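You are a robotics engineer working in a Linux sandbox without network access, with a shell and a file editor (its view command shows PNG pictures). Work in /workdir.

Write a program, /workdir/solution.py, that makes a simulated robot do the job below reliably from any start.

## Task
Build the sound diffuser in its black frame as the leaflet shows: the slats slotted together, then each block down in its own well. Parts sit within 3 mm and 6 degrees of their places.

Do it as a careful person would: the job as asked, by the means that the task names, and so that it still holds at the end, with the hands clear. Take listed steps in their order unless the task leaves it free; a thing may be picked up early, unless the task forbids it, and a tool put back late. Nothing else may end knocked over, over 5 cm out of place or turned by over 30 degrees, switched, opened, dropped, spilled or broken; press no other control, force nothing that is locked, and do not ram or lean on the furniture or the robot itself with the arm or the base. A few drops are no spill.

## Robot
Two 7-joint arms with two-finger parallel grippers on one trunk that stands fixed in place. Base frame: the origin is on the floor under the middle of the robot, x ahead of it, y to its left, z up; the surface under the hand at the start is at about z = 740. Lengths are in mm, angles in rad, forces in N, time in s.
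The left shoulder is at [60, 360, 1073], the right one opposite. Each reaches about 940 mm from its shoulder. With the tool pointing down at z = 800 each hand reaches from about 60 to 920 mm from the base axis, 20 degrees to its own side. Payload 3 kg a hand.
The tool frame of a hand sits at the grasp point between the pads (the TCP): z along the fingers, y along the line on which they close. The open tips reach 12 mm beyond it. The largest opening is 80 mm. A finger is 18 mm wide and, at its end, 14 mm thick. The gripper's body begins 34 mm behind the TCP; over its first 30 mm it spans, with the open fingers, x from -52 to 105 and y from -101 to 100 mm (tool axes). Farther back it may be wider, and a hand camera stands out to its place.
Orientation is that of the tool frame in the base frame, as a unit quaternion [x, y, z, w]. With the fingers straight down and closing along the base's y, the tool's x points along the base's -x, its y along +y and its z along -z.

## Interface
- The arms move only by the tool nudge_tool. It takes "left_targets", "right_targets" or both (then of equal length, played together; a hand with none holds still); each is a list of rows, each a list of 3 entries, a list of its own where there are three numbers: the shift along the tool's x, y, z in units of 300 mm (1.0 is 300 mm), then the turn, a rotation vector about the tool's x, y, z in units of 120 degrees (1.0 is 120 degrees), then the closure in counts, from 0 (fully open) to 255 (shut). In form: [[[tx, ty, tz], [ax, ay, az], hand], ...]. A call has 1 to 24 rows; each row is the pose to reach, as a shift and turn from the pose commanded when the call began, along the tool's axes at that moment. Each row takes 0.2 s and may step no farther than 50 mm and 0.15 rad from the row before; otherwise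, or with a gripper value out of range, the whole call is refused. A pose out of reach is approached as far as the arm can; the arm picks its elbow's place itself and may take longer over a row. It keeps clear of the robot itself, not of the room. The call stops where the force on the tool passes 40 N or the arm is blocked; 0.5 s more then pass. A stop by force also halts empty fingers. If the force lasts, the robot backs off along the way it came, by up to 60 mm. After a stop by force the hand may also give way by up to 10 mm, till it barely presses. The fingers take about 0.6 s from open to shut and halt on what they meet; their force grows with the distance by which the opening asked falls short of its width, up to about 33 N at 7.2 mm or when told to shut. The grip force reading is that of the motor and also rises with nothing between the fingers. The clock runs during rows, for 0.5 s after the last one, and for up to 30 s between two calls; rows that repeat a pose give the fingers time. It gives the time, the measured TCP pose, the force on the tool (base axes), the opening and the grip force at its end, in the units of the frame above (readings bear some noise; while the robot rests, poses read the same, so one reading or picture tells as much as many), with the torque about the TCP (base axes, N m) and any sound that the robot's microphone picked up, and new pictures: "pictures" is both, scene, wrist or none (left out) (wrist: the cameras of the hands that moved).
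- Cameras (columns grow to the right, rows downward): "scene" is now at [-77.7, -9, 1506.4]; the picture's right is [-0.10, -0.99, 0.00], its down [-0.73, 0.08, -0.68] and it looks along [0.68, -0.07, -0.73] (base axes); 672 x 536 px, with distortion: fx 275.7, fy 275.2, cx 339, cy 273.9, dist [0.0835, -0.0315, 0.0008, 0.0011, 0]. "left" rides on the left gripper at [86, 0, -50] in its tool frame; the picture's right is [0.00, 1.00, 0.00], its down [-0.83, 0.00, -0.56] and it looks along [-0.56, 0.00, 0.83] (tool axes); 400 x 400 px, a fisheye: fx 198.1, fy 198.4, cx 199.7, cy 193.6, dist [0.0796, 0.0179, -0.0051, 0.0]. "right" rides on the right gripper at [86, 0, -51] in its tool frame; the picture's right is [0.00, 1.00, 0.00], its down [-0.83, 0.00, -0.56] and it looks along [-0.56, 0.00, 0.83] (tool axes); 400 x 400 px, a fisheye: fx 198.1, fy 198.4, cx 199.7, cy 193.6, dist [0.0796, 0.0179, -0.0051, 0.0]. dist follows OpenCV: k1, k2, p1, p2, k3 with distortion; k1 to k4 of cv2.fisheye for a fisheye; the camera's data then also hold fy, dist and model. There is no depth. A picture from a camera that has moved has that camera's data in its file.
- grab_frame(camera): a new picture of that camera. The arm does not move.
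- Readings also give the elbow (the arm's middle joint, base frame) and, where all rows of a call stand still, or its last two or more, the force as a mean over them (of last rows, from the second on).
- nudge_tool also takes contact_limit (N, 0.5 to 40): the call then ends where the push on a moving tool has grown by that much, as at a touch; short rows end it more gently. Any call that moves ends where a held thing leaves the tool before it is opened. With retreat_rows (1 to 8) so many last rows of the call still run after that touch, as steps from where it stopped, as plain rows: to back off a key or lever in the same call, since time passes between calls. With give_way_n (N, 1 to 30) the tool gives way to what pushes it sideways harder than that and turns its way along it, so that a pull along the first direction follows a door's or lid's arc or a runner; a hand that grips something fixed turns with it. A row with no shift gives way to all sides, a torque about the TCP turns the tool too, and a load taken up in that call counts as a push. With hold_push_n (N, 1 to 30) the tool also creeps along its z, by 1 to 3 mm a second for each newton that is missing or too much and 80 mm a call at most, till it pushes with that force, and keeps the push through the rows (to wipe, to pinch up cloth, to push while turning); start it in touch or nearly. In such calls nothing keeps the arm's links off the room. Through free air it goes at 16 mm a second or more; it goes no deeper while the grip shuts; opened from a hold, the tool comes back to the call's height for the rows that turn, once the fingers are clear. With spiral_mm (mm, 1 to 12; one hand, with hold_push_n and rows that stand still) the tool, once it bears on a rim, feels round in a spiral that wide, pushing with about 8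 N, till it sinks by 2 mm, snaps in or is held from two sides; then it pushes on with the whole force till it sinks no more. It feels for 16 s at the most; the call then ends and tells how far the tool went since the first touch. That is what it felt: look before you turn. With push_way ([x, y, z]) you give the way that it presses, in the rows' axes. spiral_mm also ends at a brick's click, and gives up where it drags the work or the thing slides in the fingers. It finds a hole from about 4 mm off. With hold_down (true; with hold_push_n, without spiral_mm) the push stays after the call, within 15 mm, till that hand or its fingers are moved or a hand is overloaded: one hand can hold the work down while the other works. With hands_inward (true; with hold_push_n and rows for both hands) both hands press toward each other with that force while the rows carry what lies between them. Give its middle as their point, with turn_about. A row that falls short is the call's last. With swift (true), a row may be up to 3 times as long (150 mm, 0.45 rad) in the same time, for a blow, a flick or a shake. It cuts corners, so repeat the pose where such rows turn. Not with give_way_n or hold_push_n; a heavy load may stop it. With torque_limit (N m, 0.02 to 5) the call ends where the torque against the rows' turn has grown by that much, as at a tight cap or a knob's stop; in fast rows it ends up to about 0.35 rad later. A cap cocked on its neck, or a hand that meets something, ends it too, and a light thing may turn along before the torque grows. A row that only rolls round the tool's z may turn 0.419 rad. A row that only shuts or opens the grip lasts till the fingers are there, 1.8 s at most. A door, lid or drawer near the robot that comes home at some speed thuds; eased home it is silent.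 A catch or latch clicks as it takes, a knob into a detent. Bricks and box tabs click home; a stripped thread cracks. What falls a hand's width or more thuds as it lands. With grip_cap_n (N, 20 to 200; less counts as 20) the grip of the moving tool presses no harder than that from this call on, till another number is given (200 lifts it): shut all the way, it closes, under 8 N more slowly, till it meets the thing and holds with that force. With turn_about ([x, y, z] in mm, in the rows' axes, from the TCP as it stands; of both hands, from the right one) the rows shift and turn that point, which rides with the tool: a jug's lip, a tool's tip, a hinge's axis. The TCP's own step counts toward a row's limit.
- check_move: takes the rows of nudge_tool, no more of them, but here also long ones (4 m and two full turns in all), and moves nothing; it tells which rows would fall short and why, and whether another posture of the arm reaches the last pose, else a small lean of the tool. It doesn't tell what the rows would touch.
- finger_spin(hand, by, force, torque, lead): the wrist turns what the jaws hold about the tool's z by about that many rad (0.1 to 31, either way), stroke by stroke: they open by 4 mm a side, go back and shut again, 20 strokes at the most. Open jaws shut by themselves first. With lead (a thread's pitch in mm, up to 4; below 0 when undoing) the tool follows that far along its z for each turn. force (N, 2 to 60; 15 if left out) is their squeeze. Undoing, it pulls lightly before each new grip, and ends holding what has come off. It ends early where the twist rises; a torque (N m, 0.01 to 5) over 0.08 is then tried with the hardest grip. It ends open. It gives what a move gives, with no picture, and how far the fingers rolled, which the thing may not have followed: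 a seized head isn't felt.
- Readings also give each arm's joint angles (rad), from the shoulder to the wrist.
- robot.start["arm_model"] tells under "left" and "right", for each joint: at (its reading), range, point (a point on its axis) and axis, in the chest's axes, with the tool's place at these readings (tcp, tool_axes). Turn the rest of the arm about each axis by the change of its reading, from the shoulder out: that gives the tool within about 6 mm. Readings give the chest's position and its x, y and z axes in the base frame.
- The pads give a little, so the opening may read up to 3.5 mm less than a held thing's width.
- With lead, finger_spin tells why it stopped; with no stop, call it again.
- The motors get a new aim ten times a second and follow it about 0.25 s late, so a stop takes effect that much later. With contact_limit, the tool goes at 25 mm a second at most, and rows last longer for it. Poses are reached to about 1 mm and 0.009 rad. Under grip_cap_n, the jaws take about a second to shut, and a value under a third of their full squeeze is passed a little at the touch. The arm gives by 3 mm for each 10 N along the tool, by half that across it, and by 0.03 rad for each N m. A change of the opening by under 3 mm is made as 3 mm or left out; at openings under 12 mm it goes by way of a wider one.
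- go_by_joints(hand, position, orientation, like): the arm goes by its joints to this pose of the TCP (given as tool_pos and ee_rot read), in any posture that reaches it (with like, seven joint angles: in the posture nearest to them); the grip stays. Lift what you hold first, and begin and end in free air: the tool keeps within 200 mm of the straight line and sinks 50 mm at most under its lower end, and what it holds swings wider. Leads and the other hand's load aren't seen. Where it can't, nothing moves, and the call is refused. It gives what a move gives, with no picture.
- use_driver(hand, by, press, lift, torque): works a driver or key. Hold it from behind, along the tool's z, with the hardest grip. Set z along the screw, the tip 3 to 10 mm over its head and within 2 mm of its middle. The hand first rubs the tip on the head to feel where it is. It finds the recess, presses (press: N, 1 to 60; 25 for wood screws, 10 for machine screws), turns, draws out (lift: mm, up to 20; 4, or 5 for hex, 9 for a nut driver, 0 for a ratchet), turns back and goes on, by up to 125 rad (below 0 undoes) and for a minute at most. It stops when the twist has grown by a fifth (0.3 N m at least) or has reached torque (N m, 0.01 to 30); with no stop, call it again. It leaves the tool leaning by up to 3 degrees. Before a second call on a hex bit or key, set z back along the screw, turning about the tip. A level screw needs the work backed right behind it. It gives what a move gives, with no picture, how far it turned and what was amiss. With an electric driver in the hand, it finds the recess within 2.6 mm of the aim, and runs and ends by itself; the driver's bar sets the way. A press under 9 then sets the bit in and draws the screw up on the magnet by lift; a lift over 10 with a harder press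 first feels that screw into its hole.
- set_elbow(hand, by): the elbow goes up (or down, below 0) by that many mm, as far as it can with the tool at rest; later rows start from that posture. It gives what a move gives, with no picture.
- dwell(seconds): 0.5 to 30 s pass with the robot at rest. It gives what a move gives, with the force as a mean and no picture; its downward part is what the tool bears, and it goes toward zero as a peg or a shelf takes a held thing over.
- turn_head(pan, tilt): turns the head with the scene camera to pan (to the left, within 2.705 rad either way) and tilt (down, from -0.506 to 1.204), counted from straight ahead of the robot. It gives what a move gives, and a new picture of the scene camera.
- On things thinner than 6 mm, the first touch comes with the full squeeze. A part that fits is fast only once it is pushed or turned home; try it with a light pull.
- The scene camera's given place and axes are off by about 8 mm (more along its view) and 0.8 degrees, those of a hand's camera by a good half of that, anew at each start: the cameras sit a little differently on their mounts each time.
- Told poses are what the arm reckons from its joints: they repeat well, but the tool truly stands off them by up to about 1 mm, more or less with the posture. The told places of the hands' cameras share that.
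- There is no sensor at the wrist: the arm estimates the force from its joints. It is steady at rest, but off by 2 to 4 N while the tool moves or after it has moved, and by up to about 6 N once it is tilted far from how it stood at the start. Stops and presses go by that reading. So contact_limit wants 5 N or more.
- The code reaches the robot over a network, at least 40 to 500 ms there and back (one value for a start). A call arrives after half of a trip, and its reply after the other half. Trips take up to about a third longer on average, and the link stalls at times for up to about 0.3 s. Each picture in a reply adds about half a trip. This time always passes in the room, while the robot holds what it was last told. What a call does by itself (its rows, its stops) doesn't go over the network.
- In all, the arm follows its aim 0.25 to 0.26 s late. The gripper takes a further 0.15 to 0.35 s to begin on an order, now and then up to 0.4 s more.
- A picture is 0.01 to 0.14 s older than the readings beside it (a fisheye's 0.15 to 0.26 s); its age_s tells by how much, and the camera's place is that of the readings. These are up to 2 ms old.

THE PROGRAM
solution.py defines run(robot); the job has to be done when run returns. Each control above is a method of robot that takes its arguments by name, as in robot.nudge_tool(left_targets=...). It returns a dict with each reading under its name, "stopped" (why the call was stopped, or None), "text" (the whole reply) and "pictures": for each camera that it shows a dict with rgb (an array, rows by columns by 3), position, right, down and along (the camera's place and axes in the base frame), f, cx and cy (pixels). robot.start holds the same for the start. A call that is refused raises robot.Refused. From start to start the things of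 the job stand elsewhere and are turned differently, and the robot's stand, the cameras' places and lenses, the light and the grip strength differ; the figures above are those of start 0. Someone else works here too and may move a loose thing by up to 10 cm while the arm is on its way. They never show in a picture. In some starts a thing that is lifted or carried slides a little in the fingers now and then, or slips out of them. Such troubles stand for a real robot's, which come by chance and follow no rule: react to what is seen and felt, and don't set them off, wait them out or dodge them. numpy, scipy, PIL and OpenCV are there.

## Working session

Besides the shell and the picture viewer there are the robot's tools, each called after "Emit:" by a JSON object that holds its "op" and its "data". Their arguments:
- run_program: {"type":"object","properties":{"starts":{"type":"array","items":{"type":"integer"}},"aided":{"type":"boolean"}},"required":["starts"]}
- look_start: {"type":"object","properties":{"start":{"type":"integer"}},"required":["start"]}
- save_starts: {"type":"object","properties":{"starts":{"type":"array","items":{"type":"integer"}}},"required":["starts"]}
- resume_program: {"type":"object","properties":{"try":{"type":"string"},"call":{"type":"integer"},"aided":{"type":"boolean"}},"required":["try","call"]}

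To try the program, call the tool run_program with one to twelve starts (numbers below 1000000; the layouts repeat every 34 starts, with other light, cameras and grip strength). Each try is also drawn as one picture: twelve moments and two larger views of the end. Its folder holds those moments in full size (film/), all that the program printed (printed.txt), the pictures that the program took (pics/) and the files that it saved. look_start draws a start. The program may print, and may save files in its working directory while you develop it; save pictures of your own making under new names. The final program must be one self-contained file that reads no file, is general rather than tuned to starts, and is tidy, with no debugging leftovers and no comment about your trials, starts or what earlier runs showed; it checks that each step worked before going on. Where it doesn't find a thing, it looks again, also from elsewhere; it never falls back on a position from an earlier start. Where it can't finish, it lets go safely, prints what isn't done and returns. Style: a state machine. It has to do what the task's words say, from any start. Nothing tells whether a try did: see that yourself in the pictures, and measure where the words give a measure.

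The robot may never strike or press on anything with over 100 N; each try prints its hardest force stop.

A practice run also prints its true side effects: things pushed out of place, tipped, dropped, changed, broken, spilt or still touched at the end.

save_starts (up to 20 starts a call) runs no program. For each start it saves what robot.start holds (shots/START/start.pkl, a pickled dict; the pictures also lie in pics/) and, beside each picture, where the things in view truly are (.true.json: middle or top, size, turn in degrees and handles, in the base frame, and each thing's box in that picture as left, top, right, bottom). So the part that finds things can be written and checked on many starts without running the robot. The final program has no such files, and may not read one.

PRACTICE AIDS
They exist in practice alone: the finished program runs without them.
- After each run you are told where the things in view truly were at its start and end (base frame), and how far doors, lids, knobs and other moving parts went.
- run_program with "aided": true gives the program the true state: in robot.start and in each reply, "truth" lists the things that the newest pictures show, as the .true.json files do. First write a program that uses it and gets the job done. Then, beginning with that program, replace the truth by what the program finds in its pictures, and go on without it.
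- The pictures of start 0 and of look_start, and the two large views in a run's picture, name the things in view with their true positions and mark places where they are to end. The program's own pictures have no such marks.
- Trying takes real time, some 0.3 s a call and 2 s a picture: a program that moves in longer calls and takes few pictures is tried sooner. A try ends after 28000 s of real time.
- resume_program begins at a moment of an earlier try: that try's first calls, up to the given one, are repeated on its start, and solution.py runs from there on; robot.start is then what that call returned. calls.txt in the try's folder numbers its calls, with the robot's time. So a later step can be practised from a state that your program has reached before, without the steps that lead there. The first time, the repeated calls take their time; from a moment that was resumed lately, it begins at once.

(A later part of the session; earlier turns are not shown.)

```bash
cd /workdir; cat src/f_job.py
```

```text
# ---------------------------------------------------------------------------------------------
# The job
# ---------------------------------------------------------------------------------------------

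class State(Enum):
    FIND_FRAME = auto()     # look for the frame
    CALIBRATE = auto()      # calibrate both hand cameras on it
    SURVEY = auto()         # look for the loose parts
    LOOK_CLOSER = auto()    # make sure of a part that has fallen or shows badly
    PLAN = auto()           # choose the next move
    APPROACH = auto()       # go over the part and see that it is still there
    GRASP = auto()
    CARRY = auto()          # bring it over its goal and see how it lies in the fingers
    HAND_OVER = auto()      # pass a slat that lay flat to the other hand
    ALIGN = auto()          # measure part and frame again, just over the seat
    INSERT = auto()
    BACK_OUT = auto()       # draw back a part that has caught on an edge
    SET_DOWN = auto()       # put the part on the table
    RELEASE = auto()
    TIP_OVER = auto()       # lay a slat flat that may stand on its head
    CHECK = auto()          # see that the part is where it was meant to go
    INSPECT = auto()        # look the finished diffuser over
    RECOVER = auto()        # get clear after something has gone wrong
    FINISH = auto()
    DONE = auto()


class Job:
    """The state machine. Each state is the method of its name, which returns the next state."""
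    MOST_TROUBLES, MOST_MOVES = 30, 80
    # Where the cameras look for parts, from the frame's middle toward each arm's side: x, y, yaw.
    ROUNDS = (((-200, 260, 0), (-20, 340, 0), (90, 250, 0)),
              ((-30, 40, 0), (-230, 90, -60), (-40, 210, -90), (90, 110, -30), (30, 420, 50), (-200, 470, 50)))
    # Where a part that has caught on an edge is tried next, in its own axes.
    FEELING = np.array([(0, 0), (0, 0), (1, 0), (-1, 0), (0, 1), (0, -1), (1, -1), (-1, 1), (1, 1), (-1, -1)])

    def __init__(self, robot):
        self.robot = robot
        self.arms = [Arm(robot, "left"), Arm(robot, "right")]
        self.bench = Bench()
        self.planner = Planner(self.bench, self.arms, self.is_feasible)
        self.move = self.held = self.trouble_spot = None
        self.calibrated = self.putting_back = False
        self.troubles = self.moves = self.tries = self.round = 0

    def run(self):
        state = State.FIND_FRAME
        while state is not State.DONE:
            try:
                state = getattr(self, state.name.lower())()
            except Dropped as error:
                self.bench.loose = [part for part in self.bench.loose if part is not self.held]
                self.held = None
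                state = self.trouble(error)
            except (Blocked, self.robot.Refused) as error:
                state = self.trouble(error)
            except (ValueError, cv2.error) as error:
                state = self.trouble(f"the pictures give nothing to go by ({error})", weight=4)

    def trouble(self, what, weight=1):
        print(f"Trouble: {what}.")
        self.troubles += weight
        self.trouble_spot = self.move and self.move.arm.pose[:2, 3]
        return State.RECOVER if self.troubles <= self.MOST_TROUBLES + 3 else State.FINISH

    # -- getting about --

    def above(self, arm, tool):
        """The tool pose, lifted till the hand and its load clear everything."""
        load = (self.held, self.move.grip) if self.held and arm is self.move.arm else ()
        return raised(tool, self.bench.ceiling(self.held), *load)

    def rise(self, arm, picture=False):
        top = self.above(arm, arm.aim)
        if distance(top, arm.aim) > 1 or picture:
            arm.follow(arm.between(arm.aim, top, row=25) + [top] * 3 * picture, picture=picture)

    def park(self, arm):
        if distance(arm.aim, arm.home) > 30:
            with suppress(OutOfReach):
                self.rise(arm)
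            arm.go_home()

    def other(self, arm):
        return self.arms[arm is self.arms[0]]

    def travel(self, arm, tool, picture=False):
        """Move to a tool pose, or to the place above it, keeping above everything."""
        self.park(self.other(arm))
        self.rise(arm)
        poses = [self.above(arm, pose) for pose in arm.between(arm.aim, self.above(arm, tool), row=40)]
        arm.follow(poses + poses[-1:] * 3 * picture, picture=picture)

    def look(self, arm, x, y, height, yaw=0.0):
        """A view from over this point, or from as near as the arm gets. Yaw is toward the arm's side."""
        tool = shift(x, y, TABLE + height) @ turn(z=arm.side * yaw * DEGREE) @ DOWN
        for _ in range(40):
            if arm.spare_reach(tool) < 25:
                tool[:2, 3] += 10 * unit((arm.shoulder + (450, 0, 0) - tool[:3, 3])[:2])
        self.rise(arm)
        arm.opening = 80
        self.travel(arm, tool, picture=True)
        return arm.view()

    def look_closely(self, x, y):
        """Two low views of a spot, at right angles."""
        arm = self.nearer_arm(y)
        return [self.look(arm, x + 10, y, 170), self.look(arm, x, y - 10 * arm.side, 170, -90)]

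    def look_near_frame(self, arm, x, y, height, yaw=0.0):
        """As look, but from the frame's middle, and with y toward the arm's own side."""
        middle = self.bench.frame.pose[:2, 3]
        return self.look(arm, middle[0] + x, middle[1] + arm.side * y, height, yaw)

    def nearer_arm(self, y):
        return self.arms[0 if y > 0 else 1]

    # -- finding things --

    def find_frame(self):
        for arm in self.arms:
            self.park(arm)
        for (x, y), arm in itertools.product(((640, 0), (540, 120), (680, 260), (480, 350)), self.arms):
            if self.bench.find_frame([self.look(arm, x, arm.side * y, 280)]):
                return State.SURVEY if self.calibrated else State.CALIBRATE
        print("The frame is nowhere to be seen.")
        return State.FINISH

    def calibrate(self):
        for arm in self.arms:
            views = [self.look_near_frame(arm, *place) for place in
                     ((0, 90, 230, 0), (20, 10, 150, 0), (0, -30, 150, -90), (-20, 50, 160, 50))]
            if not self.bench.calibrate(views):
                return self.trouble(f"the {arm.name} camera does not show the frame as expected", weight=8)
        self.bench.find_leaflet(views[:2])
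        self.calibrated = True
        return State.SURVEY

    def survey(self):
        bench = self.bench
        if self.round == 0:
            bench.views = [] if self.trouble_spot is None else self.look_closely(*self.trouble_spot)
        for arm in sorted(self.arms, key=lambda arm: -distance(arm.aim, arm.home)):
            bench.views += [self.look_near_frame(arm, x, y, 250, yaw) for x, y, yaw in self.ROUNDS[self.round]]
        bench.locate_frame(bench.views)
        bench.find_parts(anyhow=self.moves + self.round > 0)
        self.round, self.tries = self.round + 1, 0
        return State.LOOK_CLOSER

    def look_closer(self):
        bench = self.bench
        if bench.guesses and self.tries < bench.missing.total() + 3:
            bench.views += self.look_closely(*bench.guesses[0].pose[:2, 3])
            missing = bench.missing.total()
            bench.judge_guess()
            self.tries += bench.missing.total() == missing
            return State.LOOK_CLOSER
        return State.SURVEY if bench.missing and self.round < len(self.ROUNDS) else State.PLAN

    # -- moving a part --

    def is_feasible(self, move):
        """Ask the robot whether the arm gets through a move, with the other arm out of its way."""
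        self.park(self.other(move.arm))
        over_take, over_put = (raised(tool, self.bench.ceiling(), move.part, move.grip)
                               for tool in (move.take, move.put))
        return (move.arm.can_pass([over_take, move.take, over_take, over_put, move.put])
                and (move.onward is None or self.is_feasible(move.onward)))

    def plan(self):
        if self.moves == 0:
            self.bench.holders = [Body("holder", part.pose) for part in self.bench.loose if part.is_slat]
        if not self.bench.open_seats:
            return State.INSPECT
        if self.troubles >= self.MOST_TROUBLES or self.moves >= self.MOST_MOVES:
            return State.FINISH
        self.move, self.tries, self.putting_back = self.planner.next_move(), 0, False
        if self.move is None:
            return self.trouble(f"no way is seen to place a {self.bench.open_seats[0].kind}", weight=8)
        self.moves += 1
        self.move.part.pose = self.move.start
        return State.APPROACH

    def approach(self):
        move, bench = self.move, self.bench
        move.arm.opening = move.opening
        self.travel(move.arm, move.take, picture=True)
        views = [move.arm.view()]
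        if bench.examine(views, move.part, bench.NUDGED) < bench.PART_SEEN:
            bench.loose.remove(move.part)
            return self.trouble(f"the {move.part.kind} is not where it was")
        if any(bench.has_gone(views, part) for part in bench.loose if distance(part.pose, move.start) < 220):
            return self.trouble("something has been moved")
        move.start = move.part.pose
        return State.GRASP

    def close_on(self, move):
        """Shut the fingers. Tells whether they hold something as wide as the part."""
        try:
            move.arm.set_opening(0)
        except (Blocked, Dropped):          # a slat may jolt the hand, or turn between the jaws
            move.arm.set_opening(0)
        if move.part.is_slat:
            return (3 if move.slant else move.width - 3.5) < move.arm.width < move.width + 1.5
        return -3.5 < move.arm.width - move.width < 1.5 + BLOCK * abs(move.slant)

    def grasp(self):
        move, arm = self.move, self.move.arm
        tool = move.take
        before = shift(*30 * (np.array([0, 0, 1]) - tool[2, 1] * tool[:3, 1])) @ tool
        arm.move(self.above(arm, before))
        # A flat slat is so low that the finger tips feel for what it lies on.
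        feel = 5 if move.part.is_slat and not move.part.is_upright else 0
        if (arm.move(before, shift(z=feel) @ tool, touch=7)
                or (feel and arm.move(shift(z=-feel) @ tool, row=0.8, touch=7))):
            arm.move(shift(z=arm.pose[2, 3] + 0.7 - arm.aim[2, 3]) @ arm.aim)
        stopped = arm.pose[2, 3] > tool[2, 3] + 7
        if stopped or not self.close_on(move):
            self.planner.failed.append(tool)
            self.bench.loose.remove(move.part)
            what = "met something near" if stopped else "missed"
            return self.trouble(f"the fingers have {what} the {move.part.kind}")
        self.held = move.part
        return State.CARRY

    def measure(self, again=False):
        """Fit the held part, and the frame if it is to go there, to the hand's present picture."""
        move, bench = self.move, self.bench
        views = [move.arm.view()]
        move.grip = bench.find_grip(views, self.held, move.grip, again)
        if move.seat:
            if not bench.locate_frame(views):
                raise Blocked("the frame is not where it was")
            move.goal = bench.frame.pose @ move.seat.pose

    def carry(self):
        move = self.move
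        self.travel(move.arm, move.put, picture=True)
        if move.seat or move.onward or not self.held.is_slat:
            self.measure()
        return State.HAND_OVER if move.onward else State.ALIGN if move.seat else State.SET_DOWN

    def hand_over(self):
        giving, taking = self.move, self.move.onward
        giver, taker, tool = giving.arm, taking.arm, taking.take
        giver.move(giving.put)
        taker.opening = taking.opening
        taker.move(tool @ shift(z=-110), tool @ shift(z=-40))
        if taker.move(tool, touch=8) or not self.close_on(taking):
            taker.set_opening(taking.opening)
            taker.move(tool @ shift(z=-110))
            return self.trouble(f"the {taker.name} hand has missed the {self.held.kind}")
        self.move = taking
        giver.set_opening(giving.opening)
        giver.move(giver.aim @ shift(z=-70))
        for arm in (giver, taker):
            self.park(arm)
        return State.CARRY

    def align(self):
        move, arm = self.move, self.move.arm
        hover = shift(z=entry_height(self.held) + 6) @ move.put
        arm.move(shift(z=arm.aim[2, 3] - hover[2, 3]) @ hover)
        if arm.move(hover, touch=8):
            self.tries += 3
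            return State.BACK_OUT
        arm.move(hover, picture=True)
        self.measure(again=True)
        return State.INSERT

    def insert(self):
        move, arm = self.move, self.move.arm
        goal = move.goal @ shift(*self.FEELING[self.tries] * (1.0 if self.held.is_slat else 1.5))

        def height():
            return (arm.pose @ inverse(move.grip))[2, 3] - goal[2, 3]

        # A slat may need a push once it is past the last edge. A block would only slide in the fingers.
        touch, push, last_edge = (14, 22, entry_height(self.held)) if self.held.is_slat else (9, 12, RIM - FLOOR)
        way = [goal @ pose @ move.grip for pose in way_in(self.held, move.grip)]
        arm.move(way[0])
        if not arm.follow(way[1:], touch=touch) or height() < last_edge - 5:
            arm.move(shift(z=-5) @ goal @ move.grip, row=3.0, touch=push)
            arm.move(arm.pose)
            if height() < 4:
                return State.RELEASE
        return State.BACK_OUT

    def back_out(self):
        arm = self.move.arm
        arm.move(shift(z=entry_height(self.held) + 5) @ arm.aim, row=10)
        self.tries += 1
        return State.CARRY if self.tries < len(self.FEELING) else self.trouble(f"the {self.held.kind} does not go in")

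    def set_down(self):
        move, arm = self.move, self.move.arm
        tool = move.put
        self.travel(arm, tool)
        if not arm.move(shift(z=10) @ tool, touch=8):
            lowest = carry(move.goal, self.held.shape.corners)[:, 2].min()
            arm.move(shift(z=TABLE - 3 - lowest) @ tool, row=0.8, touch=6)
        if arm.pose[2, 3] > tool[2, 3] + (25 if self.held.is_slat else 6) and not self.putting_back:
            return self.trouble(f"there is no room for the {self.held.kind}")
        return State.RELEASE

    def release(self):
        move, arm = self.move, self.move.arm
        move.part.pose, self.held = move.goal, None
        if move.seat:
            self.bench.occupy(move.seat, move.part)
        arm.set_opening(max(move.width, arm.width) + Planner.RELEASE)
        if is_propped(move.part, move.start):
            return State.TIP_OVER
        self.rise(arm, picture=True)
        return State.RECOVER if self.putting_back else State.CHECK

    def tip_over(self):
        move, arm = self.move, self.move.arm
        if move.start[2, 2] < 0:
            arm.move(shift(z=14) @ move.put, shift(z=14) @ move.put @ shift(y=24), touch=8)
        self.bench.loose.remove(move.part)
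        self.trouble_spot = move.goal[:2, 3]
        return State.RECOVER

    def check(self):
        move, bench = self.move, self.bench
        views = [move.arm.view()]
        if not move.seat:
            if bench.examine(views, move.part, bench.NUDGED) < bench.PART_SEEN:
                return self.trouble(f"the {move.part.kind} is not where it was set down")
            return State.PLAN
        bench.track_frame(views)
        if not bench.confirm(views, move.seat):
            return self.trouble(f"the {move.part.kind} does not sit right")
        print(f"Placed: {move.seat.name}.")
        return State.PLAN

    # -- ending --

    def recover(self):
        for arm in self.arms:
            if arm.opening == 0 and not (self.held and arm is self.move.arm):
                arm.set_opening(min(max(arm.width + Planner.RELEASE, self.move.opening), 80))
            self.park(arm)
        if self.held:
            goal = self.move.start if self.putting_back else self.planner.resting_place(self.move)
            self.move, self.putting_back = replace(self.move, goal=goal, seat=None, onward=None), True
            return State.CARRY
        self.round = 0
        if self.troubles >= self.MOST_TROUBLES:
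            return State.FINISH
        return State.SURVEY if self.calibrated else State.FIND_FRAME

    def inspect(self):
        bench = self.bench
        arm = self.nearer_arm(bench.frame.pose[1, 3])
        views = [self.look_near_frame(arm, 0, y, 220, yaw) for y, yaw in ((0, 0), (-10, -90), (-120, -90))]
        bench.locate_frame(views)
        in_sight = [seat for seat in bench.seats
                    if not seat.part.is_slat and coverage(views, seat.part, bench.bodies)[1] > 0.15]
        if all([bench.confirm(views, seat) for seat in in_sight]):
            return State.FINISH
        return self.trouble("not every part sits right", weight=4)

    def finish(self):
        for arm in self.arms:
            try:
                if self.held and arm is self.move.arm:
                    self.held = None
                    arm.move(shift(z=TABLE + 15 - arm.aim[2, 3]) @ arm.aim, touch=7)
                if arm.opening == 0:
                    arm.set_opening(min(arm.width + Planner.RELEASE, 80))
                self.park(arm)
            except (Dropped, Blocked, self.robot.Refused) as error:
                print(f"The {arm.name} hand is not parked: {error}.")
        undone = [seat.name for seat in self.bench.open_seats]
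        print("Not done: " + "; ".join(undone) + "." if undone else "The diffuser is built.")
        return State.DONE


def run(robot):
    Job(robot).run()
```

```bash
cd /workdir; cat src/a_model.py; cat tmp/t47.py; cat tmp/dev.py; cat tmp/cfg.py
```

```text
"""Build the sound diffuser that the leaflet shows.

Every thing on the table is modelled as a few boxes. The hand cameras are calibrated on the black
frame, and the parts are located by fitting the edges of their models to the pictures. A state
machine (class Job) then brings one part after the other to its place and checks it there.
Lengths are in mm and poses are 4 x 4 matrices in the base frame, unless something else is said.
"""
import itertools
from collections import Counter
from contextlib import suppress
from dataclasses import dataclass, replace
from enum import Enum, auto

import cv2
import numpy as np
from scipy import ndimage
from scipy.spatial.transform import Rotation

# ---------------------------------------------------------------------------------------------
# Poses
# ---------------------------------------------------------------------------------------------

DEGREE = np.pi / 180


def shift(x=0.0, y=0.0, z=0.0):
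    pose = np.eye(4)
    pose[:3, 3] = x, y, z
    return pose


def turn(x=0.0, y=0.0, z=0.0):
    """The pose that turns by this rotation vector."""
    pose = np.eye(4)
    pose[:3, :3] = cv2.Rodrigues(np.array([x, y, z], float))[0]
    return pose


def step(six):
    """The pose for a shift and a rotation vector."""
    return shift(*six[:3]) @ turn(*six[3:])


def inverse(pose):
    back = np.eye(4)
    back[:3, :3] = pose[:3, :3].T
    back[:3, 3] = -pose[:3, :3].T @ pose[:3, 3]
    return back


def carry(pose, points):
    return np.asarray(points, float) @ pose[:3, :3].T + pose[:3, 3]


def rotation_vector(pose):
    return Rotation.from_matrix(pose[:3, :3]).as_rotvec()


def distance(a, b):
    return float(np.linalg.norm(a[:3, 3] - b[:3, 3]))


def angle(a, b):
    return float(np.linalg.norm(rotation_vector(inverse(a) @ b)))


def level(pose, height):
    """The pose at this height, with nothing but its yaw."""
    return shift(pose[0, 3], pose[1, 3], height) @ turn(z=np.arctan2(pose[1, 0], pose[0, 0]))


def unit(vectors):
    return vectors / (np.linalg.norm(vectors, axis=-1, keepdims=True) + 1e-12)


DOWN = turn(y=np.pi)                # the tool with its fingers straight down

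# ---------------------------------------------------------------------------------------------
# The things
# ---------------------------------------------------------------------------------------------

TABLE = 740.0
TRAY = 4.0                          # a tray's floor over the table
FLOOR, RIM = 18.0, 33.0             # the frame's floor and the top of its walls, over the table
PITCH = 45.0                        # from well to well
BLOCK = 38.0                        # a block's width
SLAT_HEIGHT = 28.0

# The leaflet's view from above, with the frame's yellow tab at the bottom, and its steps.
WELLS = (("green", "white", "brown", "orange", "green"),
         ("orange", "brown", None, "green", "white"),
         ("white", "orange", "white", "brown", "orange"))
STEPS = ("long slat", "short slat", "white block", "orange block", "green block", "brown block")


class Shape:
    """A union of boxes, with sample points on its outer edges and on its faces."""

    def __init__(self, colour, boxes, spacing=4.0):
        self.colour = colour
        self.boxes = np.array(boxes, float).reshape(-1, 3, 2).transpose(0, 2, 1)   # box, end, axis
        self.hull = np.array([[self.boxes[:, 0].min(0), self.boxes[:, 1].max(0)]])
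        self.size = self.hull[0, 1] - self.hull[0, 0]
        self.corners = np.array(list(itertools.product(*self.hull[0].T)))
        edges, faces = [], []
        for box in self.boxes:
            size, axes = box[1] - box[0], np.eye(3)
            for i, j, k in ((0, 1, 2), (1, 2, 0), (2, 0, 1)):
                for sj, sk in itertools.product((-1, 1), repeat=2):
                    a, b = sj * axes[j], sk * axes[k]
                    for t in self._spread(size[i], spacing):
                        point = box.mean(0) + t * axes[i] + (a + b) * size / 2
                        if not self._inside(point + 0.1 * np.array([a - b, b - a, a + b])).any():
                            edges.append((point, axes[i], a, b, -b * size, -a * size))
                for side, s, t in itertools.product((-1, 1), self._spread(size[j], 2.5 * spacing),
                                                    self._spread(size[k], 2.5 * spacing)):
                    normal = side * axes[i]
                    point = box.mean(0) + normal * size / 2 + s * axes[j] + t * axes[k]
                    if not self._inside(point[None] + 0.1 * normal)[0]:
                        faces.append((point, normal))
        # An edge sample: point, tangent, the normals of its two faces, the ways across these faces.
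        self.edges = np.array(edges).transpose(1, 0, 2)
        self.faces = np.array(faces).transpose(1, 0, 2)

    @staticmethod
    def _spread(length, spacing):
        count = max(int(length / spacing), 2)
        return ((np.arange(count) + 0.5) / count - 0.5) * max(length - 2.0, 2.0)

    def _inside(self, points):
        points = points[:, None]
        return ((points >= self.boxes[:, 0]) & (points <= self.boxes[:, 1])).all(2).any(1)


def teeth(half_length, slots, width):
    """The stretches of a bar that lie between its slots."""
    cuts = [(i - (slots - 1) / 2) * PITCH + side * width / 2 for i in range(slots) for side in (-1, 1)]
    ends = [-half_length, *cuts, half_length]
    return list(zip(ends[::2], ends[1::2]))


def slat_shape(length, slots, slots_up):
    half, upper, lower = length / 2, (0, SLAT_HEIGHT / 2), (-SLAT_HEIGHT / 2, 0)
    back, comb = (lower, upper) if slots_up else (upper, lower)
    return Shape("wood", [((-half, half), (-2.5, 2.5), back)]
                 + [(tooth, (-2.5, 2.5), comb) for tooth in teeth(half, slots, 6.6)])


def block_shape(colour, height):
    return Shape(colour, [[(-size / 2, size / 2) for size in (BLOCK, BLOCK, height)]])


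def frame_shape():
    """The origin lies under the frame's middle, and x points away from the yellow tab."""
    wall = (FLOOR, RIM)
    boxes = [((-77.5, 77.5), (-122.5, 122.5), (0, FLOOR))]
    for side in (-1, 1):
        def span(a, b):
            return sorted((side * a, side * b))
        boxes += [(span(71, 77.5), (-122.5, 122.5), wall), ((-71, 71), span(116, 122.5), wall)]
        boxes += [(span(65, 71), tooth, wall) for tooth in teeth(116, 4, 7.0)]
        boxes += [(tooth, span(110, 116), wall) for tooth in teeth(65, 2, 7.0)]
    return Shape("black", boxes, spacing=5.0)


SHAPES = {"frame": frame_shape(),
          "outline": Shape("black", frame_shape().hull.transpose(0, 2, 1), spacing=5.0),
          "leaflet": Shape("white", [((0, 10), (-210, 210), (0, 310))], spacing=50.0),
          "holder": Shape("grey", [(lugs, (-7, 7), (-14, -4)) for lugs in ((-50, -40), (40, 50))]),
          "long slat": slat_shape(230.5, 4, slots_up=True),
          "short slat": slat_shape(140.5, 2, slots_up=False),
          "white block": block_shape("white", 45),
          "orange block": block_shape("orange", 65),
          "green block": block_shape("green", 85),
          "brown block": block_shape("brown", 105)}


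UPRIGHT = np.eye(4)


def lying(kind):
    """The turn that lays a part on its side, with its length along x."""
    return turn(x=np.pi / 2) if kind.endswith("slat") else turn(y=np.pi / 2)


def lean(pose):
    """By how much a slat is rolled from standing upright or, once it has fallen, from lying flat."""
    roll = np.arctan2(pose[2, 1], pose[2, 2])
    return roll if pose[2, 2] > 0.7 else roll - np.copysign(np.pi / 2, roll)


def extent(kind, rest):
    """A part's length, width and height when it is upright or lying."""
    return np.round(np.abs(rest[:3, :3]) @ SHAPES[kind].size)


@dataclass(eq=False)
class Body:
    kind: str
    pose: np.ndarray
    mark: float = 0.0               # how well the pictures bore it out when it was found

    @property
    def shape(self):
        return SHAPES[self.kind]

    @property
    def is_slat(self):
        return self.kind.endswith("slat")

    @property
    def corners(self):
        return carry(self.pose, self.shape.corners)

    @property
    def solids(self):
        return solids(self.pose, self.shape.boxes)

    @property
    def is_upright(self):
        return bool(self.pose[2, 2] > 0.7 or (self.pose[2, 2] < -0.7 and not self.is_slat))

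    def equal_poses(self):
        """All poses that describe the part as it stands."""
        if self.is_slat:
            return [self.pose, self.pose @ turn(z=np.pi)]
        return [self.pose @ turn(x=flip) @ turn(z=k * np.pi / 2) for flip in (0, np.pi) for k in range(4)]


@dataclass(eq=False)
class Seat:
    """A place in the frame, with its pose in the frame's axes and the part that sits there."""
    kind: str
    name: str
    pose: np.ndarray
    part: Body = None


def make_seats():
    def seat(kind, name, x, y, yaw=0.0):
        return Seat(kind, f"{kind}, {name}", shift(x, y, FLOOR + SHAPES[kind].size[2] / 2) @ turn(z=yaw))

    seats = [seat("long slat", f"row {i + 1}", (0.5 - i) * PITCH, 0, np.pi / 2) for i in range(2)]
    seats += [seat("short slat", f"column {j + 1}", 0, (1.5 - j) * PITCH) for j in range(4)]
    seats += [seat(f"{colour} block", f"row {i + 1}, column {j + 1}", (1 - i) * PITCH, (2 - j) * PITCH)
              for i, row in enumerate(WELLS) for j, colour in enumerate(row) if colour]
    return sorted(seats, key=lambda s: STEPS.index(s.kind))


def hand_boxes(opening):
    """The hand in its tool frame: first the fingers (6 boxes), then its body (3), then the rest."""
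    boxes = []
    for width, (near, far), reach in ((9, (0, 14), (-9, 12)), (10, (7, 22), (-23, -9)),
                                      (11, (11, 26), (-34, -23))):
        boxes += [((-width, width), sorted((side * (opening / 2 + near), side * (opening / 2 + far))), reach)
                  for side in (-1, 1)]
    boxes += [((-19, 19), (-101, 101), (-50, -34)), ((-26, 26), (-103, 103), (-72, -50)),
              ((-33, 33), (-104, 104), (-125, -72)),
              ((-52, -26), (-22, 22), (-90, -50)),          # connector
              ((68, 105), (-15, 15), (-70, -31)),           # camera
              ((26, 80), (-8, 8), (-95, -52)),              # its bracket
              ((-58, 58), (-58, 58), (-265, -125))]         # wrist
    return np.array(boxes, float).transpose(0, 2, 1)


def crosses(start, ends, boxes, margin=0.0):
    """Which of the lines from start to ends pass through one of the boxes?"""
    way = ends - start
    way = np.where(np.abs(way) < 1e-9, 1e-9, way)[:, None]
    a, b = (boxes[:, 0] - margin - start) / way, (boxes[:, 1] + margin - start) / way
    enter, leave = np.minimum(a, b).max(2), np.maximum(a, b).min(2)
    return ((enter < leave) & (enter < 1) & (leave > 0)).any(1)


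def solids(pose, boxes):
    """Boxes at a pose, as rows of centre, three axes and half sizes."""
    rows = np.empty((len(boxes), 5, 3))
    rows[:, 0], rows[:, 1:4] = carry(pose, boxes.mean(1)), pose[:3, :3].T
    rows[:, 4] = (boxes[:, 1] - boxes[:, 0]) / 2
    return rows


def gaps(a, b):
    """For each pair of solids a lower bound of their distance, below 0 if they may overlap."""
    between = b[None, :, 0] - a[:, None, 0]
    cosines = np.abs(np.einsum("aik,bjk->abij", a[:, 1:4], b[:, 1:4]))
    along_a = (np.abs(np.einsum("aik,abk->abi", a[:, 1:4], between))
               - a[:, None, 4] - np.einsum("abij,bj->abi", cosines, b[:, 4]))
    along_b = (np.abs(np.einsum("bjk,abk->abj", b[:, 1:4], between))
               - b[None, :, 4] - np.einsum("abij,ai->abj", cosines, a[:, 4]))
    found = np.maximum(along_a.max(2), along_b.max(2))
    i, j = np.nonzero(found < 3)
    if len(i):                      # slanted boxes may be farthest apart across an edge of each
        ways = unit(np.cross(a[i, 1:4, None], b[j, None, 1:4]).reshape(-1, 9, 3) + 1e-6)
        spans = sum((np.abs(ways @ rows[:, 1:4].transpose(0, 2, 1)) * rows[:, None, 4]).sum(2)
                    for rows in (a[i], b[j]))
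        found[i, j] = np.maximum(found[i, j], (np.abs((ways * between[i, j, None]).sum(2)) - spans).max(1))
    return found


import glob,re
from collections import Counter
C=Counter()
for f in sorted(glob.glob('runs/0[12]*/log.txt')):
    run=f.split('/')[1]
    if run[:3]<'018': continue
    for chunk in open(f).read().split('\n== ')[1:]:
        m=re.match(r'(\w+) (\w+ slat), ',chunk)
        if m and 'end at' in chunk:
            n=chunk.count('end at'); C[m[2],n]+=1
            if n>1: print(run,chunk[:30],[l.strip()[7:] for l in chunk.split('\n') if 'end at' in l])
print(C)


# ======================= development add-on (not part of the final file) =======================
import pickle as _pk, time as _tm
np.set_printoptions(suppress=True, precision=2, linewidth=200)
_LOG = []; _RNG = []
def _p(*a): _LOG.append(' '.join(str(x) for x in a))
def _sh(T): return f"{T[:3,3].round(1)}{Rotation.from_matrix(T[:3,:3]).as_euler('xyz',degrees=True).round(1)}"
def _wrap(cls, name, after):
    f = getattr(cls, name)
    def g(s, *a, **k):
        pre = [x.pose.copy() for x in a if isinstance(x, Body)]
        r = f(s, *a, **k); after(s, a, k, r, pre); return r
    setattr(cls, name, g)
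class _Rec:
    def __init__(s, r): s._r = r; s.start = r.start; s.Refused = r.Refused; s.calls = []; s.t = 0; s.n = 0
    job = None; plan = None; done = 0
    def _due(s, k):
        j = s.job
        if not (s.plan and j.held and 'contact_limit' not in k and j.move.arm.name + '_targets' in k): return False
        rows = k[j.move.arm.name + '_targets']
        if rows[0][2] < 250 or np.linalg.norm(rows[-1][0]) < 0.05: return False
        s.plan[0] -= 1
        return s.plan[0] < 0
    def _drop(s, k):
        arm = s.job.move.arm; key = arm.name + '_targets'; rows = k[key]; cut = int(s.plan[1] * max(len(rows) - 4, 1)); s.plan = None; s.done += 1
        g = round(255 * (1 - (arm.width + 8) / 80))
        if _DROP.get('scatter') and s.lifting:
            R = _RNG[0]; part = s.job.held; low = s.job.move.grip
            T = shift(*R.uniform(-1, 1, 2) * _DROP['scatter'][0]) @ shift(z=R.uniform(*_DROP['scatter'][2])) @ arm.aim @ turn(x=R.uniform(-1, 1) * _DROP['scatter'][1] * DEGREE)
            if _DROP.get('topple') and not part.is_slat: T = shift(z=max(TABLE + 125 - T[2, 3], 0)) @ level(T @ DOWN, T[2, 3]) @ turn(z=R.uniform(-0.5, 0.5)) @ DOWN @ turn(y=0.9)
            if part.is_slat: T[1, 3] = arm.aim[1, 3] + R.normal(0, 3)
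            up = shift(z=T[2, 3] - arm.aim[2, 3]) @ arm.aim
            rows = arm._rows(arm.between(arm.aim, up) + arm.between(up, T) + [T] * 3)[key]; cut = len(rows) - 2; g = 90
            if not part.is_slat: g = 0
        s._r.nudge_tool(**{key: rows[:cut] + [[r[0], r[1], g] for r in rows[cut:cut + 3]]})
        o = s._r.nudge_tool(**{key: [[[0, 0, 0], [0, 0, 0], 255]] * 2})
        _p('   DROPPED on purpose at', o[arm.name + '_tool_pos'])
        o['stopped'] = 'the held thing left the tool'; return o
    def __getattr__(s, n):
        def g(**k):
            s.n += 1
            try: o = s._drop(k) if n == 'nudge_tool' and s._due(k) else getattr(s._r, n)(**k)
            except s._r.Refused as e:
                s.calls.append((n, k, str(e))); _p('REFUSED', n, e); raise
            c = dict(o); c.pop('truth', None)
            if c.get('pictures'): c['pictures'] = {h: {kk: vv for kk, vv in p.items() if kk != 'rgb'} for h, p in c['pictures'].items()}
            s.calls.append((n, k, c)); s.t = o.get('time_s', s.t)
            if n == 'check_move' and 'fall short' in o['text']: _p('   check', o['text'][:300])
            if n == 'go_by_joints': _p('   joints', k['hand'], o[k['hand'] + '_elbow'])
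            return o
        return g
_SNAP = []
def _snap(what, b, views, part=None, extra=None):
    bodies = b.bodies
    _SNAP.append(dict(what=what, call=_ROB[0].n, views=[(v.tag, v.tool, v.opening_, v.camera.mount.copy()) for v in views],
        frame=b.frame and b.frame.pose.copy(), leaflet=b.leaflet and b.leaflet.pose.copy(), seats=[s.part and s.part.pose.copy() for s in b.seats] if False else [None if s.part is None else s.part.pose.copy() for s in b.seats],
        loose=[(p.kind, p.pose.copy()) for p in b.loose], part=None if part is None else (part.kind, part.pose.copy(), bodies.index(part) if part in bodies else None), extra=extra))
_ROB = []
def _pre(cls, name, before):
    f = getattr(cls, name)
    def g(s, *a, **k):
        before(s, a, k); return f(s, *a, **k)
    setattr(cls, name, g)
def _hooks(rob):
    _ROB.append(rob)
    def vw(s, a, k, r, p): r.tag = (rob.n, s.name); r.opening_ = s.width
    _wrap(Arm, 'view', vw)
    _pre(Bench, 'track_frame', lambda s, a, k: _snap('frame', s, a[0], None, (a[1:], k)))
    _pre(Bench, 'find_parts', lambda s, a, k: _snap('parts', s, s.views, None, a + tuple(k.values())))
    _pre(Bench, 'judge_guess', lambda s, a, k: (_snap('judge', s, s.views, None, [(g.kind, g.pose.copy()) for g in s.guesses]), _p('   guess', s.guesses[0].kind, _sh(s.guesses[0].pose), round(s.guesses[0].mark, 2), 'of', len(s.guesses)), setattr(s, 'g0', s.guesses[0]), setattr(s, 'l0', list(s.loose))))
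    _wrap(Bench, 'judge_guess', lambda s, a, k, r, p: _p('   judged', round(s.g0.mark, 2), [f'{b.kind} {_sh(b.pose)} {b.mark:.2f}' for b in s.loose if b not in s.l0], 'missing', dict(s.missing)))
    _pre(Bench, 'find_grip', lambda s, a, k: _snap('grip', s, a[0], a[1], a[2]))
    _pre(Bench, 'examine', lambda s, a, k: len(a[0]) <= 3 and _snap('examine', s, a[0], a[1], a[2:]))
    _wrap(Bench, 'track_frame', lambda s, a, k, r, p: _p('   frame', round(r, 2), _sh(s.frame.pose)))
    _wrap(Bench, 'calibrate', lambda s, a, k, r, p: _p('   mount', r, _sh(a[0][0].camera.mount), _sh(s.frame.pose)))
    _wrap(Bench, 'find_leaflet', lambda s, a, k, r, p: _p('   leaflet', s.leaflet and _sh(s.leaflet.pose)))
    _wrap(Bench, 'find_parts', lambda s, a, k, r, p: _p('   parts', *[f'\n      {b.kind} {_sh(b.pose)} {getattr(b,"seen",0):.2f}' for b in s.loose], '\n      missing', dict(s.missing)))
    def ex(s, a, k, r, p):
        a[1].seen = r
        if len(a[0]) <= 3: _p('   examine', a[1].kind, round(r, 2), 'moved', _sh(inverse(p[0]) @ a[1].pose))
    _wrap(Bench, 'examine', ex)
    _wrap(Bench, 'find_grip', lambda s, a, k, r, p: _p('   grip', round(support([Matches(a[0][0], a[1], s.bodies, 2)]), 2), 'part moved in tool', _sh(inverse(r) @ a[2])))
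    def fo(s, a, k, r, p):
        if len(a) > 1 and a[1] or k.get('touch'):
            _p('   touch', a[1] if len(a) > 1 else k.get('touch'), 'STOP' if r else 'free', 'short of end', (s.pose[:3, 3] - a[0][-1][:3, 3]).round(1), 'F', s.reply[s.name + '_contact_force'], 'T', s.reply[s.name + '_torque'])
    _wrap(Arm, 'follow', fo)
    for st in State:
        n = st.name.lower()
        if hasattr(Job, n):
            def mk(n, f):
                def g(s):
                    t = _tm.process_time(); _p(f'#{len(rob.calls)} t{rob.t:.0f}', n.upper()); r = f(s); t = _tm.process_time() - t
                    if t > 3: _p(f'   cpu {t:.0f}')
                    m = s.move
                    if n == 'plan' and m and r is State.APPROACH:
                        _p('==', m.arm.name, m.seat.name if m.seat else ('handover ' if m.onward else 'aside ') + m.part.kind, 'from', _sh(m.start), 'to', _sh(m.goal), 'grip', _sh(m.grip @ DOWN), 'cost', round(m.cost, 1), 'open', round(m.opening), 'slant', round(m.slant / DEGREE))
                    if n == 'plan' and m and r is State.APPROACH:
                        rob.plan = None
                        if any(w in m.part.kind for w in _DROP['kinds']) and (m.seat or not _DROP.get('topple')) and (m.start[0, 3] < 690 or not _DROP.get('topple') or _RNG[0].random() < 0.4) and rob.done < _DROP['most'] and _RNG[0].random() < _DROP['p']:
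                            rob.plan = [0, 0.7 * _RNG[0].random()] if _RNG[0].random() < _DROP['lift'] else [1, _RNG[0].uniform(_DROP.get('late', 0), 1)]
                        rob.lifting = bool(rob.plan and rob.plan[0] == 0)
                        if _DROP['until'] and _DROP['until'] in s.bench.open_seats[0].kind: return State.FINISH
                    if n == 'insert': _p('   end at', _sh(inverse(m.goal) @ m.arm.pose @ inverse(m.grip)), 'tries', s.tries)
                    if n == 'grasp': _p('   width', m.arm.width)
                    return r
                return g
            setattr(Job, n, mk(n, getattr(Job, n)))
    _wrap(Job, 'trouble', lambda s, a, k, r, p: _p('!!! TROUBLE', a[0]))
def run(robot):
    import warnings; warnings.simplefilter('ignore')
    rob = _Rec(robot); _hooks(rob); Job.MOST_TROUBLES = 14 + _DROP['most']
    _RNG.append(np.random.default_rng(_DROP['seed'] + int(robot.start['pictures']['scene']['rgb'][::40, ::40].sum())))
    import builtins
    g = globals(); g['print'] = lambda *a: builtins.print(*a) if not str(a[0]).startswith('Placed') else None
    rob.job = Job(rob)
    try: rob.job.run()
    finally:
        open('log.txt', 'w').write('\n'.join(_LOG) + '\n')
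        st = dict(robot.start); st.pop('pictures', None); st.pop('truth', None)
        _pk.dump(_SNAP, open('snaps.pkl', 'wb'))
        _pk.dump((st, rob.calls), open('calls.pkl', 'wb'))
_DROP = dict(kinds=['block'], most=0, p=0.35, lift=0.5, topple=True, until=None, seed=9, late=0.3, scatter=(12, 5, (40, 60)))
```

```bash
cd /workdir; sh tmp/build.sh clean; grep -n "_DROP\|_p(\|pickle\|open(" solution.py; cat src/c_arm.py; sed -n 1,120p src/e_plan.py
```

```text
1836 solution.py
# ---------------------------------------------------------------------------------------------
# The arms
# ---------------------------------------------------------------------------------------------

class Dropped(Exception):
    """The held part has left the fingers."""


class Blocked(Exception):
    """The arm has not got where it was sent."""


class OutOfReach(Blocked):
    """Its own joints have kept it from getting there."""


class Arm:
    """One arm with its hand and camera. aim is the tool's commanded pose, and pose its measured one."""
    UPPER_ARM, FOREARM, WRIST_OFFSET, HAND = 326.5, 392.5, 88.0, 207.0      # from the shoulder to the TCP
    YAW_RANGE = 145 * DEGREE
    ROWS = 22

    def __init__(self, robot, name):
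        self.robot, self.name, self.camera = robot, name, Camera()
        self.side = 1 if name == "left" else -1
        self.shoulder = np.add(robot.start["chest position"], robot.start["arm_model"][name]["point"][0])
        self.home = shift(400, 440 * self.side, 1020) @ DOWN
        self._read(robot.start)
        self.aim, self.opening = self.pose, 80.0
        self.posture = robot.start[f"{name}_joint angles"]

    def _read(self, reply):
        self.reply = reply
        self.pose = shift(*reply[f"{self.name}_tool_pos"])
        self.pose[:3, :3] = Rotation.from_quat(reply[f"{self.name}_ee_rot"]).as_matrix()
        self.width = reply[f"{self.name}_gripper_width"]

    def _wrist(self, pose):
        """The way from the shoulder to the wrist."""
        return pose[:3, 3] - self.HAND * pose[:3, 2] - self.shoulder

    def _easiest_yaw(self, pose):
        x, y, _ = self._wrist(pose)
        return np.arctan2(y, x) - self.side * np.pi / 4

    def _split(self, pose):
        """Position, yaw (as the wrist has to wind to it) and lean of a tool pose."""
        upright = pose @ DOWN
        yaw = np.arctan2(upright[1, 0] - upright[0, 1], upright[0, 0] + upright[1, 1])
        yaw += 2 * np.pi * np.round((self._easiest_yaw(pose) - yaw) / (2 * np.pi))
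        return np.array([*pose[:3, 3], yaw, *rotation_vector(turn(z=-yaw) @ upright)[:2]])

    def spare_reach(self, pose):
        """By how many mm the arm could stretch farther; below 0 for a pose that it cannot take."""
        way, fingers = self._wrist(pose), pose[:3, 2]
        outward, (x, y) = np.hypot(*way[:2]), unit(way[:2])
        span = np.hypot(way @ fingers, np.linalg.norm(np.cross(way, fingers)) - self.WRIST_OFFSET)
        cosine = (self.FOREARM ** 2 + span ** 2 - self.UPPER_ARM ** 2) / (2 * self.FOREARM * span)
        forearm = np.arctan2(outward, -way[2]) - np.arccos(min(cosine, 1)) - 13 * DEGREE
        # The wrist locks when it comes straight. So the fingers point lower than the forearm, or aside.
        bend = forearm - np.arctan2(fingers @ [x, y, 0], -fingers[2]) + abs(fingers @ [-y, x, 0]) / 2
        winding = abs(self._split(pose)[3] - self._easiest_yaw(pose))
        from_other_hand = np.hypot(*(pose[:2, 3] - self.home[:2, 3] * (1, -1)))
        return min(self.UPPER_ARM + self.FOREARM - span, outward - 260, from_other_hand - 270,
                   3 * bend / DEGREE + 20, 2 * (self.YAW_RANGE - winding) / DEGREE + 12)

    def winding(self, start, end):
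        """How far the wrist has to turn from start to end."""
        return abs(self._split(end)[3] - self._split(start)[3])

    def between(self, start, end, row=45.0, row_turn=0.13):
        """The poses that lead from start to end, the end included."""
        a, b = self._split(start), self._split(end)
        count = int(max(distance(start, end) / row, (abs(b[3] - a[3]) + np.hypot(*(b - a)[4:])) / row_turn)) + 1
        return [shift(*v[:3]) @ turn(z=v[3]) @ turn(*v[4:]) @ DOWN for v in np.linspace(a, b, count + 1)[1:]]

    def _rows(self, poses):
        rows, rotation = [], np.zeros(3)
        for pose in poses:
            way = inverse(self.aim) @ pose
            short = rotation_vector(way)
            rotation = min((short, short - 2 * np.pi * unit(short)), key=lambda r: np.linalg.norm(r - rotation))
            rows.append([(way[:3, 3] / 300).tolist(), (rotation / (120 * DEGREE)).tolist(),
                         round(255 * (1 - float(self.opening) / 80))])
        return {f"{self.name}_targets": rows}

    def can_pass(self, waypoints):
        """Does the robot itself find these poses in reach, one after the other?"""
        poses = [pose for start, end in zip((self.aim, *waypoints), waypoints)
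                 for pose in self.between(start, end, row=400, row_turn=1.0)]
        try:
            return "fall short" not in self.robot.check_move(**self._rows(poses[-24:]))["text"]
        except self.robot.Refused:
            return False

    def _play(self, poses, **options):
        """One call. Tells whether its contact limit has ended it."""
        self._read(self.robot.nudge_tool(**self._rows(poses), **options))
        stopped = self.reply["stopped"]
        if not stopped:
            self.aim = poses[-1]
            return False
        if "as much as was asked" in stopped:
            line = [pose for start, end in zip((self.aim, *poses), poses)
                    for pose in self.between(start, end, row=0.3, row_turn=0.003)]
            self.aim = min(line, key=lambda pose: distance(pose, self.pose) + 100 * angle(pose, self.pose))
            return True
        self.aim = self.pose
        if "left the tool" in stopped:
            self._read(self.robot.nudge_tool(**self._rows([self.aim] * 6)))
            if self.width < 2.5:
                raise Dropped("the part has slipped from the fingers")
            raise Blocked("the part has turned between the fingers")
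        raise Blocked(f"the {self.name} arm was {stopped}")

    def _make_good(self, **options):
        """In free air the readings tell whether the reckoned aim still holds, since rows are relative."""
        target, error = self.aim, inverse(self.aim) @ self.pose
        if distance(target, self.pose) < 2.5 and angle(target, self.pose) < 0.02:
            self.aim = target @ step(0.25 * np.append(error[:3, 3], rotation_vector(error)))
            return
        self.aim = self.pose
        self._play(self.between(self.aim, target)[:self.ROWS - 3] + [target] * 3, **options)
        if distance(target, self.pose) > 4 or angle(target, self.pose) > 0.05:
            self.aim = self.pose
            raise OutOfReach(f"the {self.name} arm falls short")

    def follow(self, poses, touch=None, picture=False):
        """Move through these rows. Tells whether a push of touch newtons has ended the move."""
        for first in range(0, len(poses), self.ROWS):
            batch, options = poses[first:first + self.ROWS], {"contact_limit": touch} if touch else {}
            if picture and first + self.ROWS >= len(poses):
                options["pictures"] = "wrist"
            length = distance(self.aim, batch[-1])
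            if self._play(batch, **options):
                return True
            if not touch and length > 15:
                self._make_good(**options)
        return False

    def move(self, *waypoints, row=45.0, touch=None, picture=False):
        """Move straight from waypoint to waypoint, and come to rest before a picture."""
        poses = []
        for start, end in zip((self.aim, *waypoints), waypoints):
            poses += poses[-1:] + self.between(start, end, row)
        return self.follow(poses + poses[-1:] * (3 if picture else 0), touch, picture)

    @property
    def elbow_drift(self):
        """How far the elbow has swung out of the upright plane through shoulder and wrist."""
        x, y = unit(self._wrist(self.pose)[:2])
        return abs((self.reply[f"{self.name}_elbow"] - self.shoulder) @ [-y, x, 0])

    def go_home(self):
        """Park beside the work, with the elbow up again. An arm that has wound itself up backs out first."""
        for tool in (self.home, self.aim):
            with suppress(OutOfReach):
                self.move(tool)
            with suppress(self.robot.Refused):
                if self.elbow_drift > 60 or distance(self.aim, self.home) > 30:
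                    self._read(self.robot.go_by_joints(hand=self.name, position=self.home[:3, 3].tolist(),
                                                       orientation=[0.0, 1.0, 0.0, 0.0], like=self.posture))
                    self.aim = self.pose
                return
        raise Blocked(f"the {self.name} arm finds no way home")

    def set_opening(self, opening):
        self.opening = opening
        self.follow([self.aim] * 2)

    def view(self):
        """What the camera shows now."""
        pictures = self.reply.get("pictures") or self.robot.grab_frame(camera=self.name)["pictures"]
        return View(pictures[self.name], self.camera, self.pose, self.width)


# ---------------------------------------------------------------------------------------------
# Planning
# ---------------------------------------------------------------------------------------------

@dataclass(eq=False)
class Move:
    """A part's way from start to goal in one hand. grip is the tool's pose in the part's axes."""
    cost: float
    arm: Arm
    part: Body
    grip: np.ndarray
    start: np.ndarray
    opening: float
    blockers: list
    goal: np.ndarray = None
    seat: Seat = None
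    onward: "Move" = None           # the other hand takes the part over at the goal
    slant: float = 0.0              # the jaws meet the part askew, rolled by this angle

    @property
    def width(self):
        return gripped_width(self.part, self.grip)

    @property
    def take(self):
        return rolled(self.part, self.start, self.slant) @ self.grip

    @property
    def put(self):
        return landed(self.part, self.start, self.goal, self.grip) @ self.grip

    def room_from(self, body):
        """How far the hand stays from a body at both ends of the move."""
        return min(gaps(hand(tool, self.opening), body.solids).min() for tool in (self.take, self.put))


def landed(part, start, goal, grip):
    """The pose in which the part is let go.

    The table leaves the hand no room for a full quarter turn. So a block that lay is set on one of
    its lower edges, well short of where it would topple, and rocks onto its end from there.
    """
    if part.is_slat or abs(start[2, 2]) > 0.7 or goal[2, 2] < 0.7:
        return goal
    x, y = np.round(unit(grip[:2, 2]))
    edge, tip = shift(*(x, y, -1) * part.shape.size / 2), 0.45 * np.arctan2(BLOCK, part.shape.size[2])
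    return goal @ edge @ turn(-y * tip, x * tip) @ inverse(edge)


def rolled(part, pose, slant):
    """The part's pose after it has rolled about its length on whatever it rests on."""
    after = pose @ (turn(x=slant) if part.is_slat else turn(z=slant))
    lowest = [carry(one, part.shape.corners)[:, 2].min() for one in (pose, after)]
    return shift(z=lowest[0] - lowest[1]) @ after


def is_propped(part, pose):
    """Has a slat fallen without coming to lie flat? Then closing jaws may stand it up, either edge on top."""
    return part.is_slat and pose[2, 2] <= 0.7 and abs(lean(pose)) > 10 * DEGREE


def slants(part, pose):
    """A lying block may be taken askew, for more reach, and a leaning slat with level jaws."""
    if not part.is_slat:
        return [0] if part.is_upright else np.radians([0, -10, 10, -20, 20])
    return [0, -lean(pose)] if abs(lean(pose)) > 2 * DEGREE else [0]


def gripped_width(part, grip):
    return float(np.round(np.abs(grip[:3, 1]) @ part.shape.size))


def grips(kind, rest):
    """The ways to hold an upright or lying part from above, each with its cost."""
    length, width, height = extent(kind, rest)
    if kind.endswith("slat"):
        depths = (15, 9) if rest is UPRIGHT else (height - 0.5,)
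        offsets = [x for x in (0, -PITCH, PITCH, -2 * PITCH, 2 * PITCH) if abs(x) < length / 2 - 20]
    else:
        depths = (22, 14)
        offsets = np.multiply((0, -1, 1), 6 if rest is UPRIGHT else max(length / 3, length / 2 - 11))
    tilts = range(-45, 46, 5) if height > 10 else range(-15, 16, 5)
    for quarter, depth, offset, degrees in itertools.product(range(0, 4, 1 if length == width else 2),
                                                             depths, offsets, tilts):
        tilt = degrees * DEGREE
        tip = 12 * np.cos(tilt) + 9 * abs(np.sin(tilt))
        cost = abs(degrees) / 10 + 12 * abs(offset) / length + (depths[0] - depth) * (0.8 if width < 10 else 0.06)
        yield cost, (inverse(rest) @ turn(z=quarter * np.pi / 2) @ shift(offset, 0, height / 2 - depth + tip)
                     @ turn(y=tilt) @ DOWN)


def entry_height(part):
    """How high over its seat a part first meets the frame or the slats."""
    return RIM - FLOOR if part.kind == "long slat" else SLAT_HEIGHT


def way_in(part, grip):
    """The rows, in the seat's axes, by which a part gets between the walls that then guide it.

    A slat has next to no play. So the end under the camera dips into its notch first, a little short
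    of the notch's back, and slides up to it; then the other end comes down. All the while the slat
    weaves from side to side, so that an end that bears on the rim drops in.
    """
    hover = entry_height(part) + 4
    if not part.is_slat:
        return [shift(z=height) for height in np.linspace(hover, 5, 19)]
    length, side = part.shape.size[0], np.sign(grip[0, 0])
    corner = shift(side * length / 2, 0, -SLAT_HEIGHT / 2)
    stations = np.array([(-2, hover, 15), (-2, 9, 15), (1, 9, 15), (1, 9, 0), (0, 7, 0)])
    rows = [row for a, b in itertools.pairwise(stations)
            for row in np.linspace(a, b, int(1.2 * abs(b - a).max()) + 2)]
    return [corner @ shift(side * outward, 1.4 * np.sin(k), height) @ turn(y=side * rise / length) @ inverse(corner)
            for k, (outward, height, rise) in enumerate(rows)]


def hand(tool, opening):
    return solids(tool, hand_boxes(opening))


def is_from_above(tool):
```

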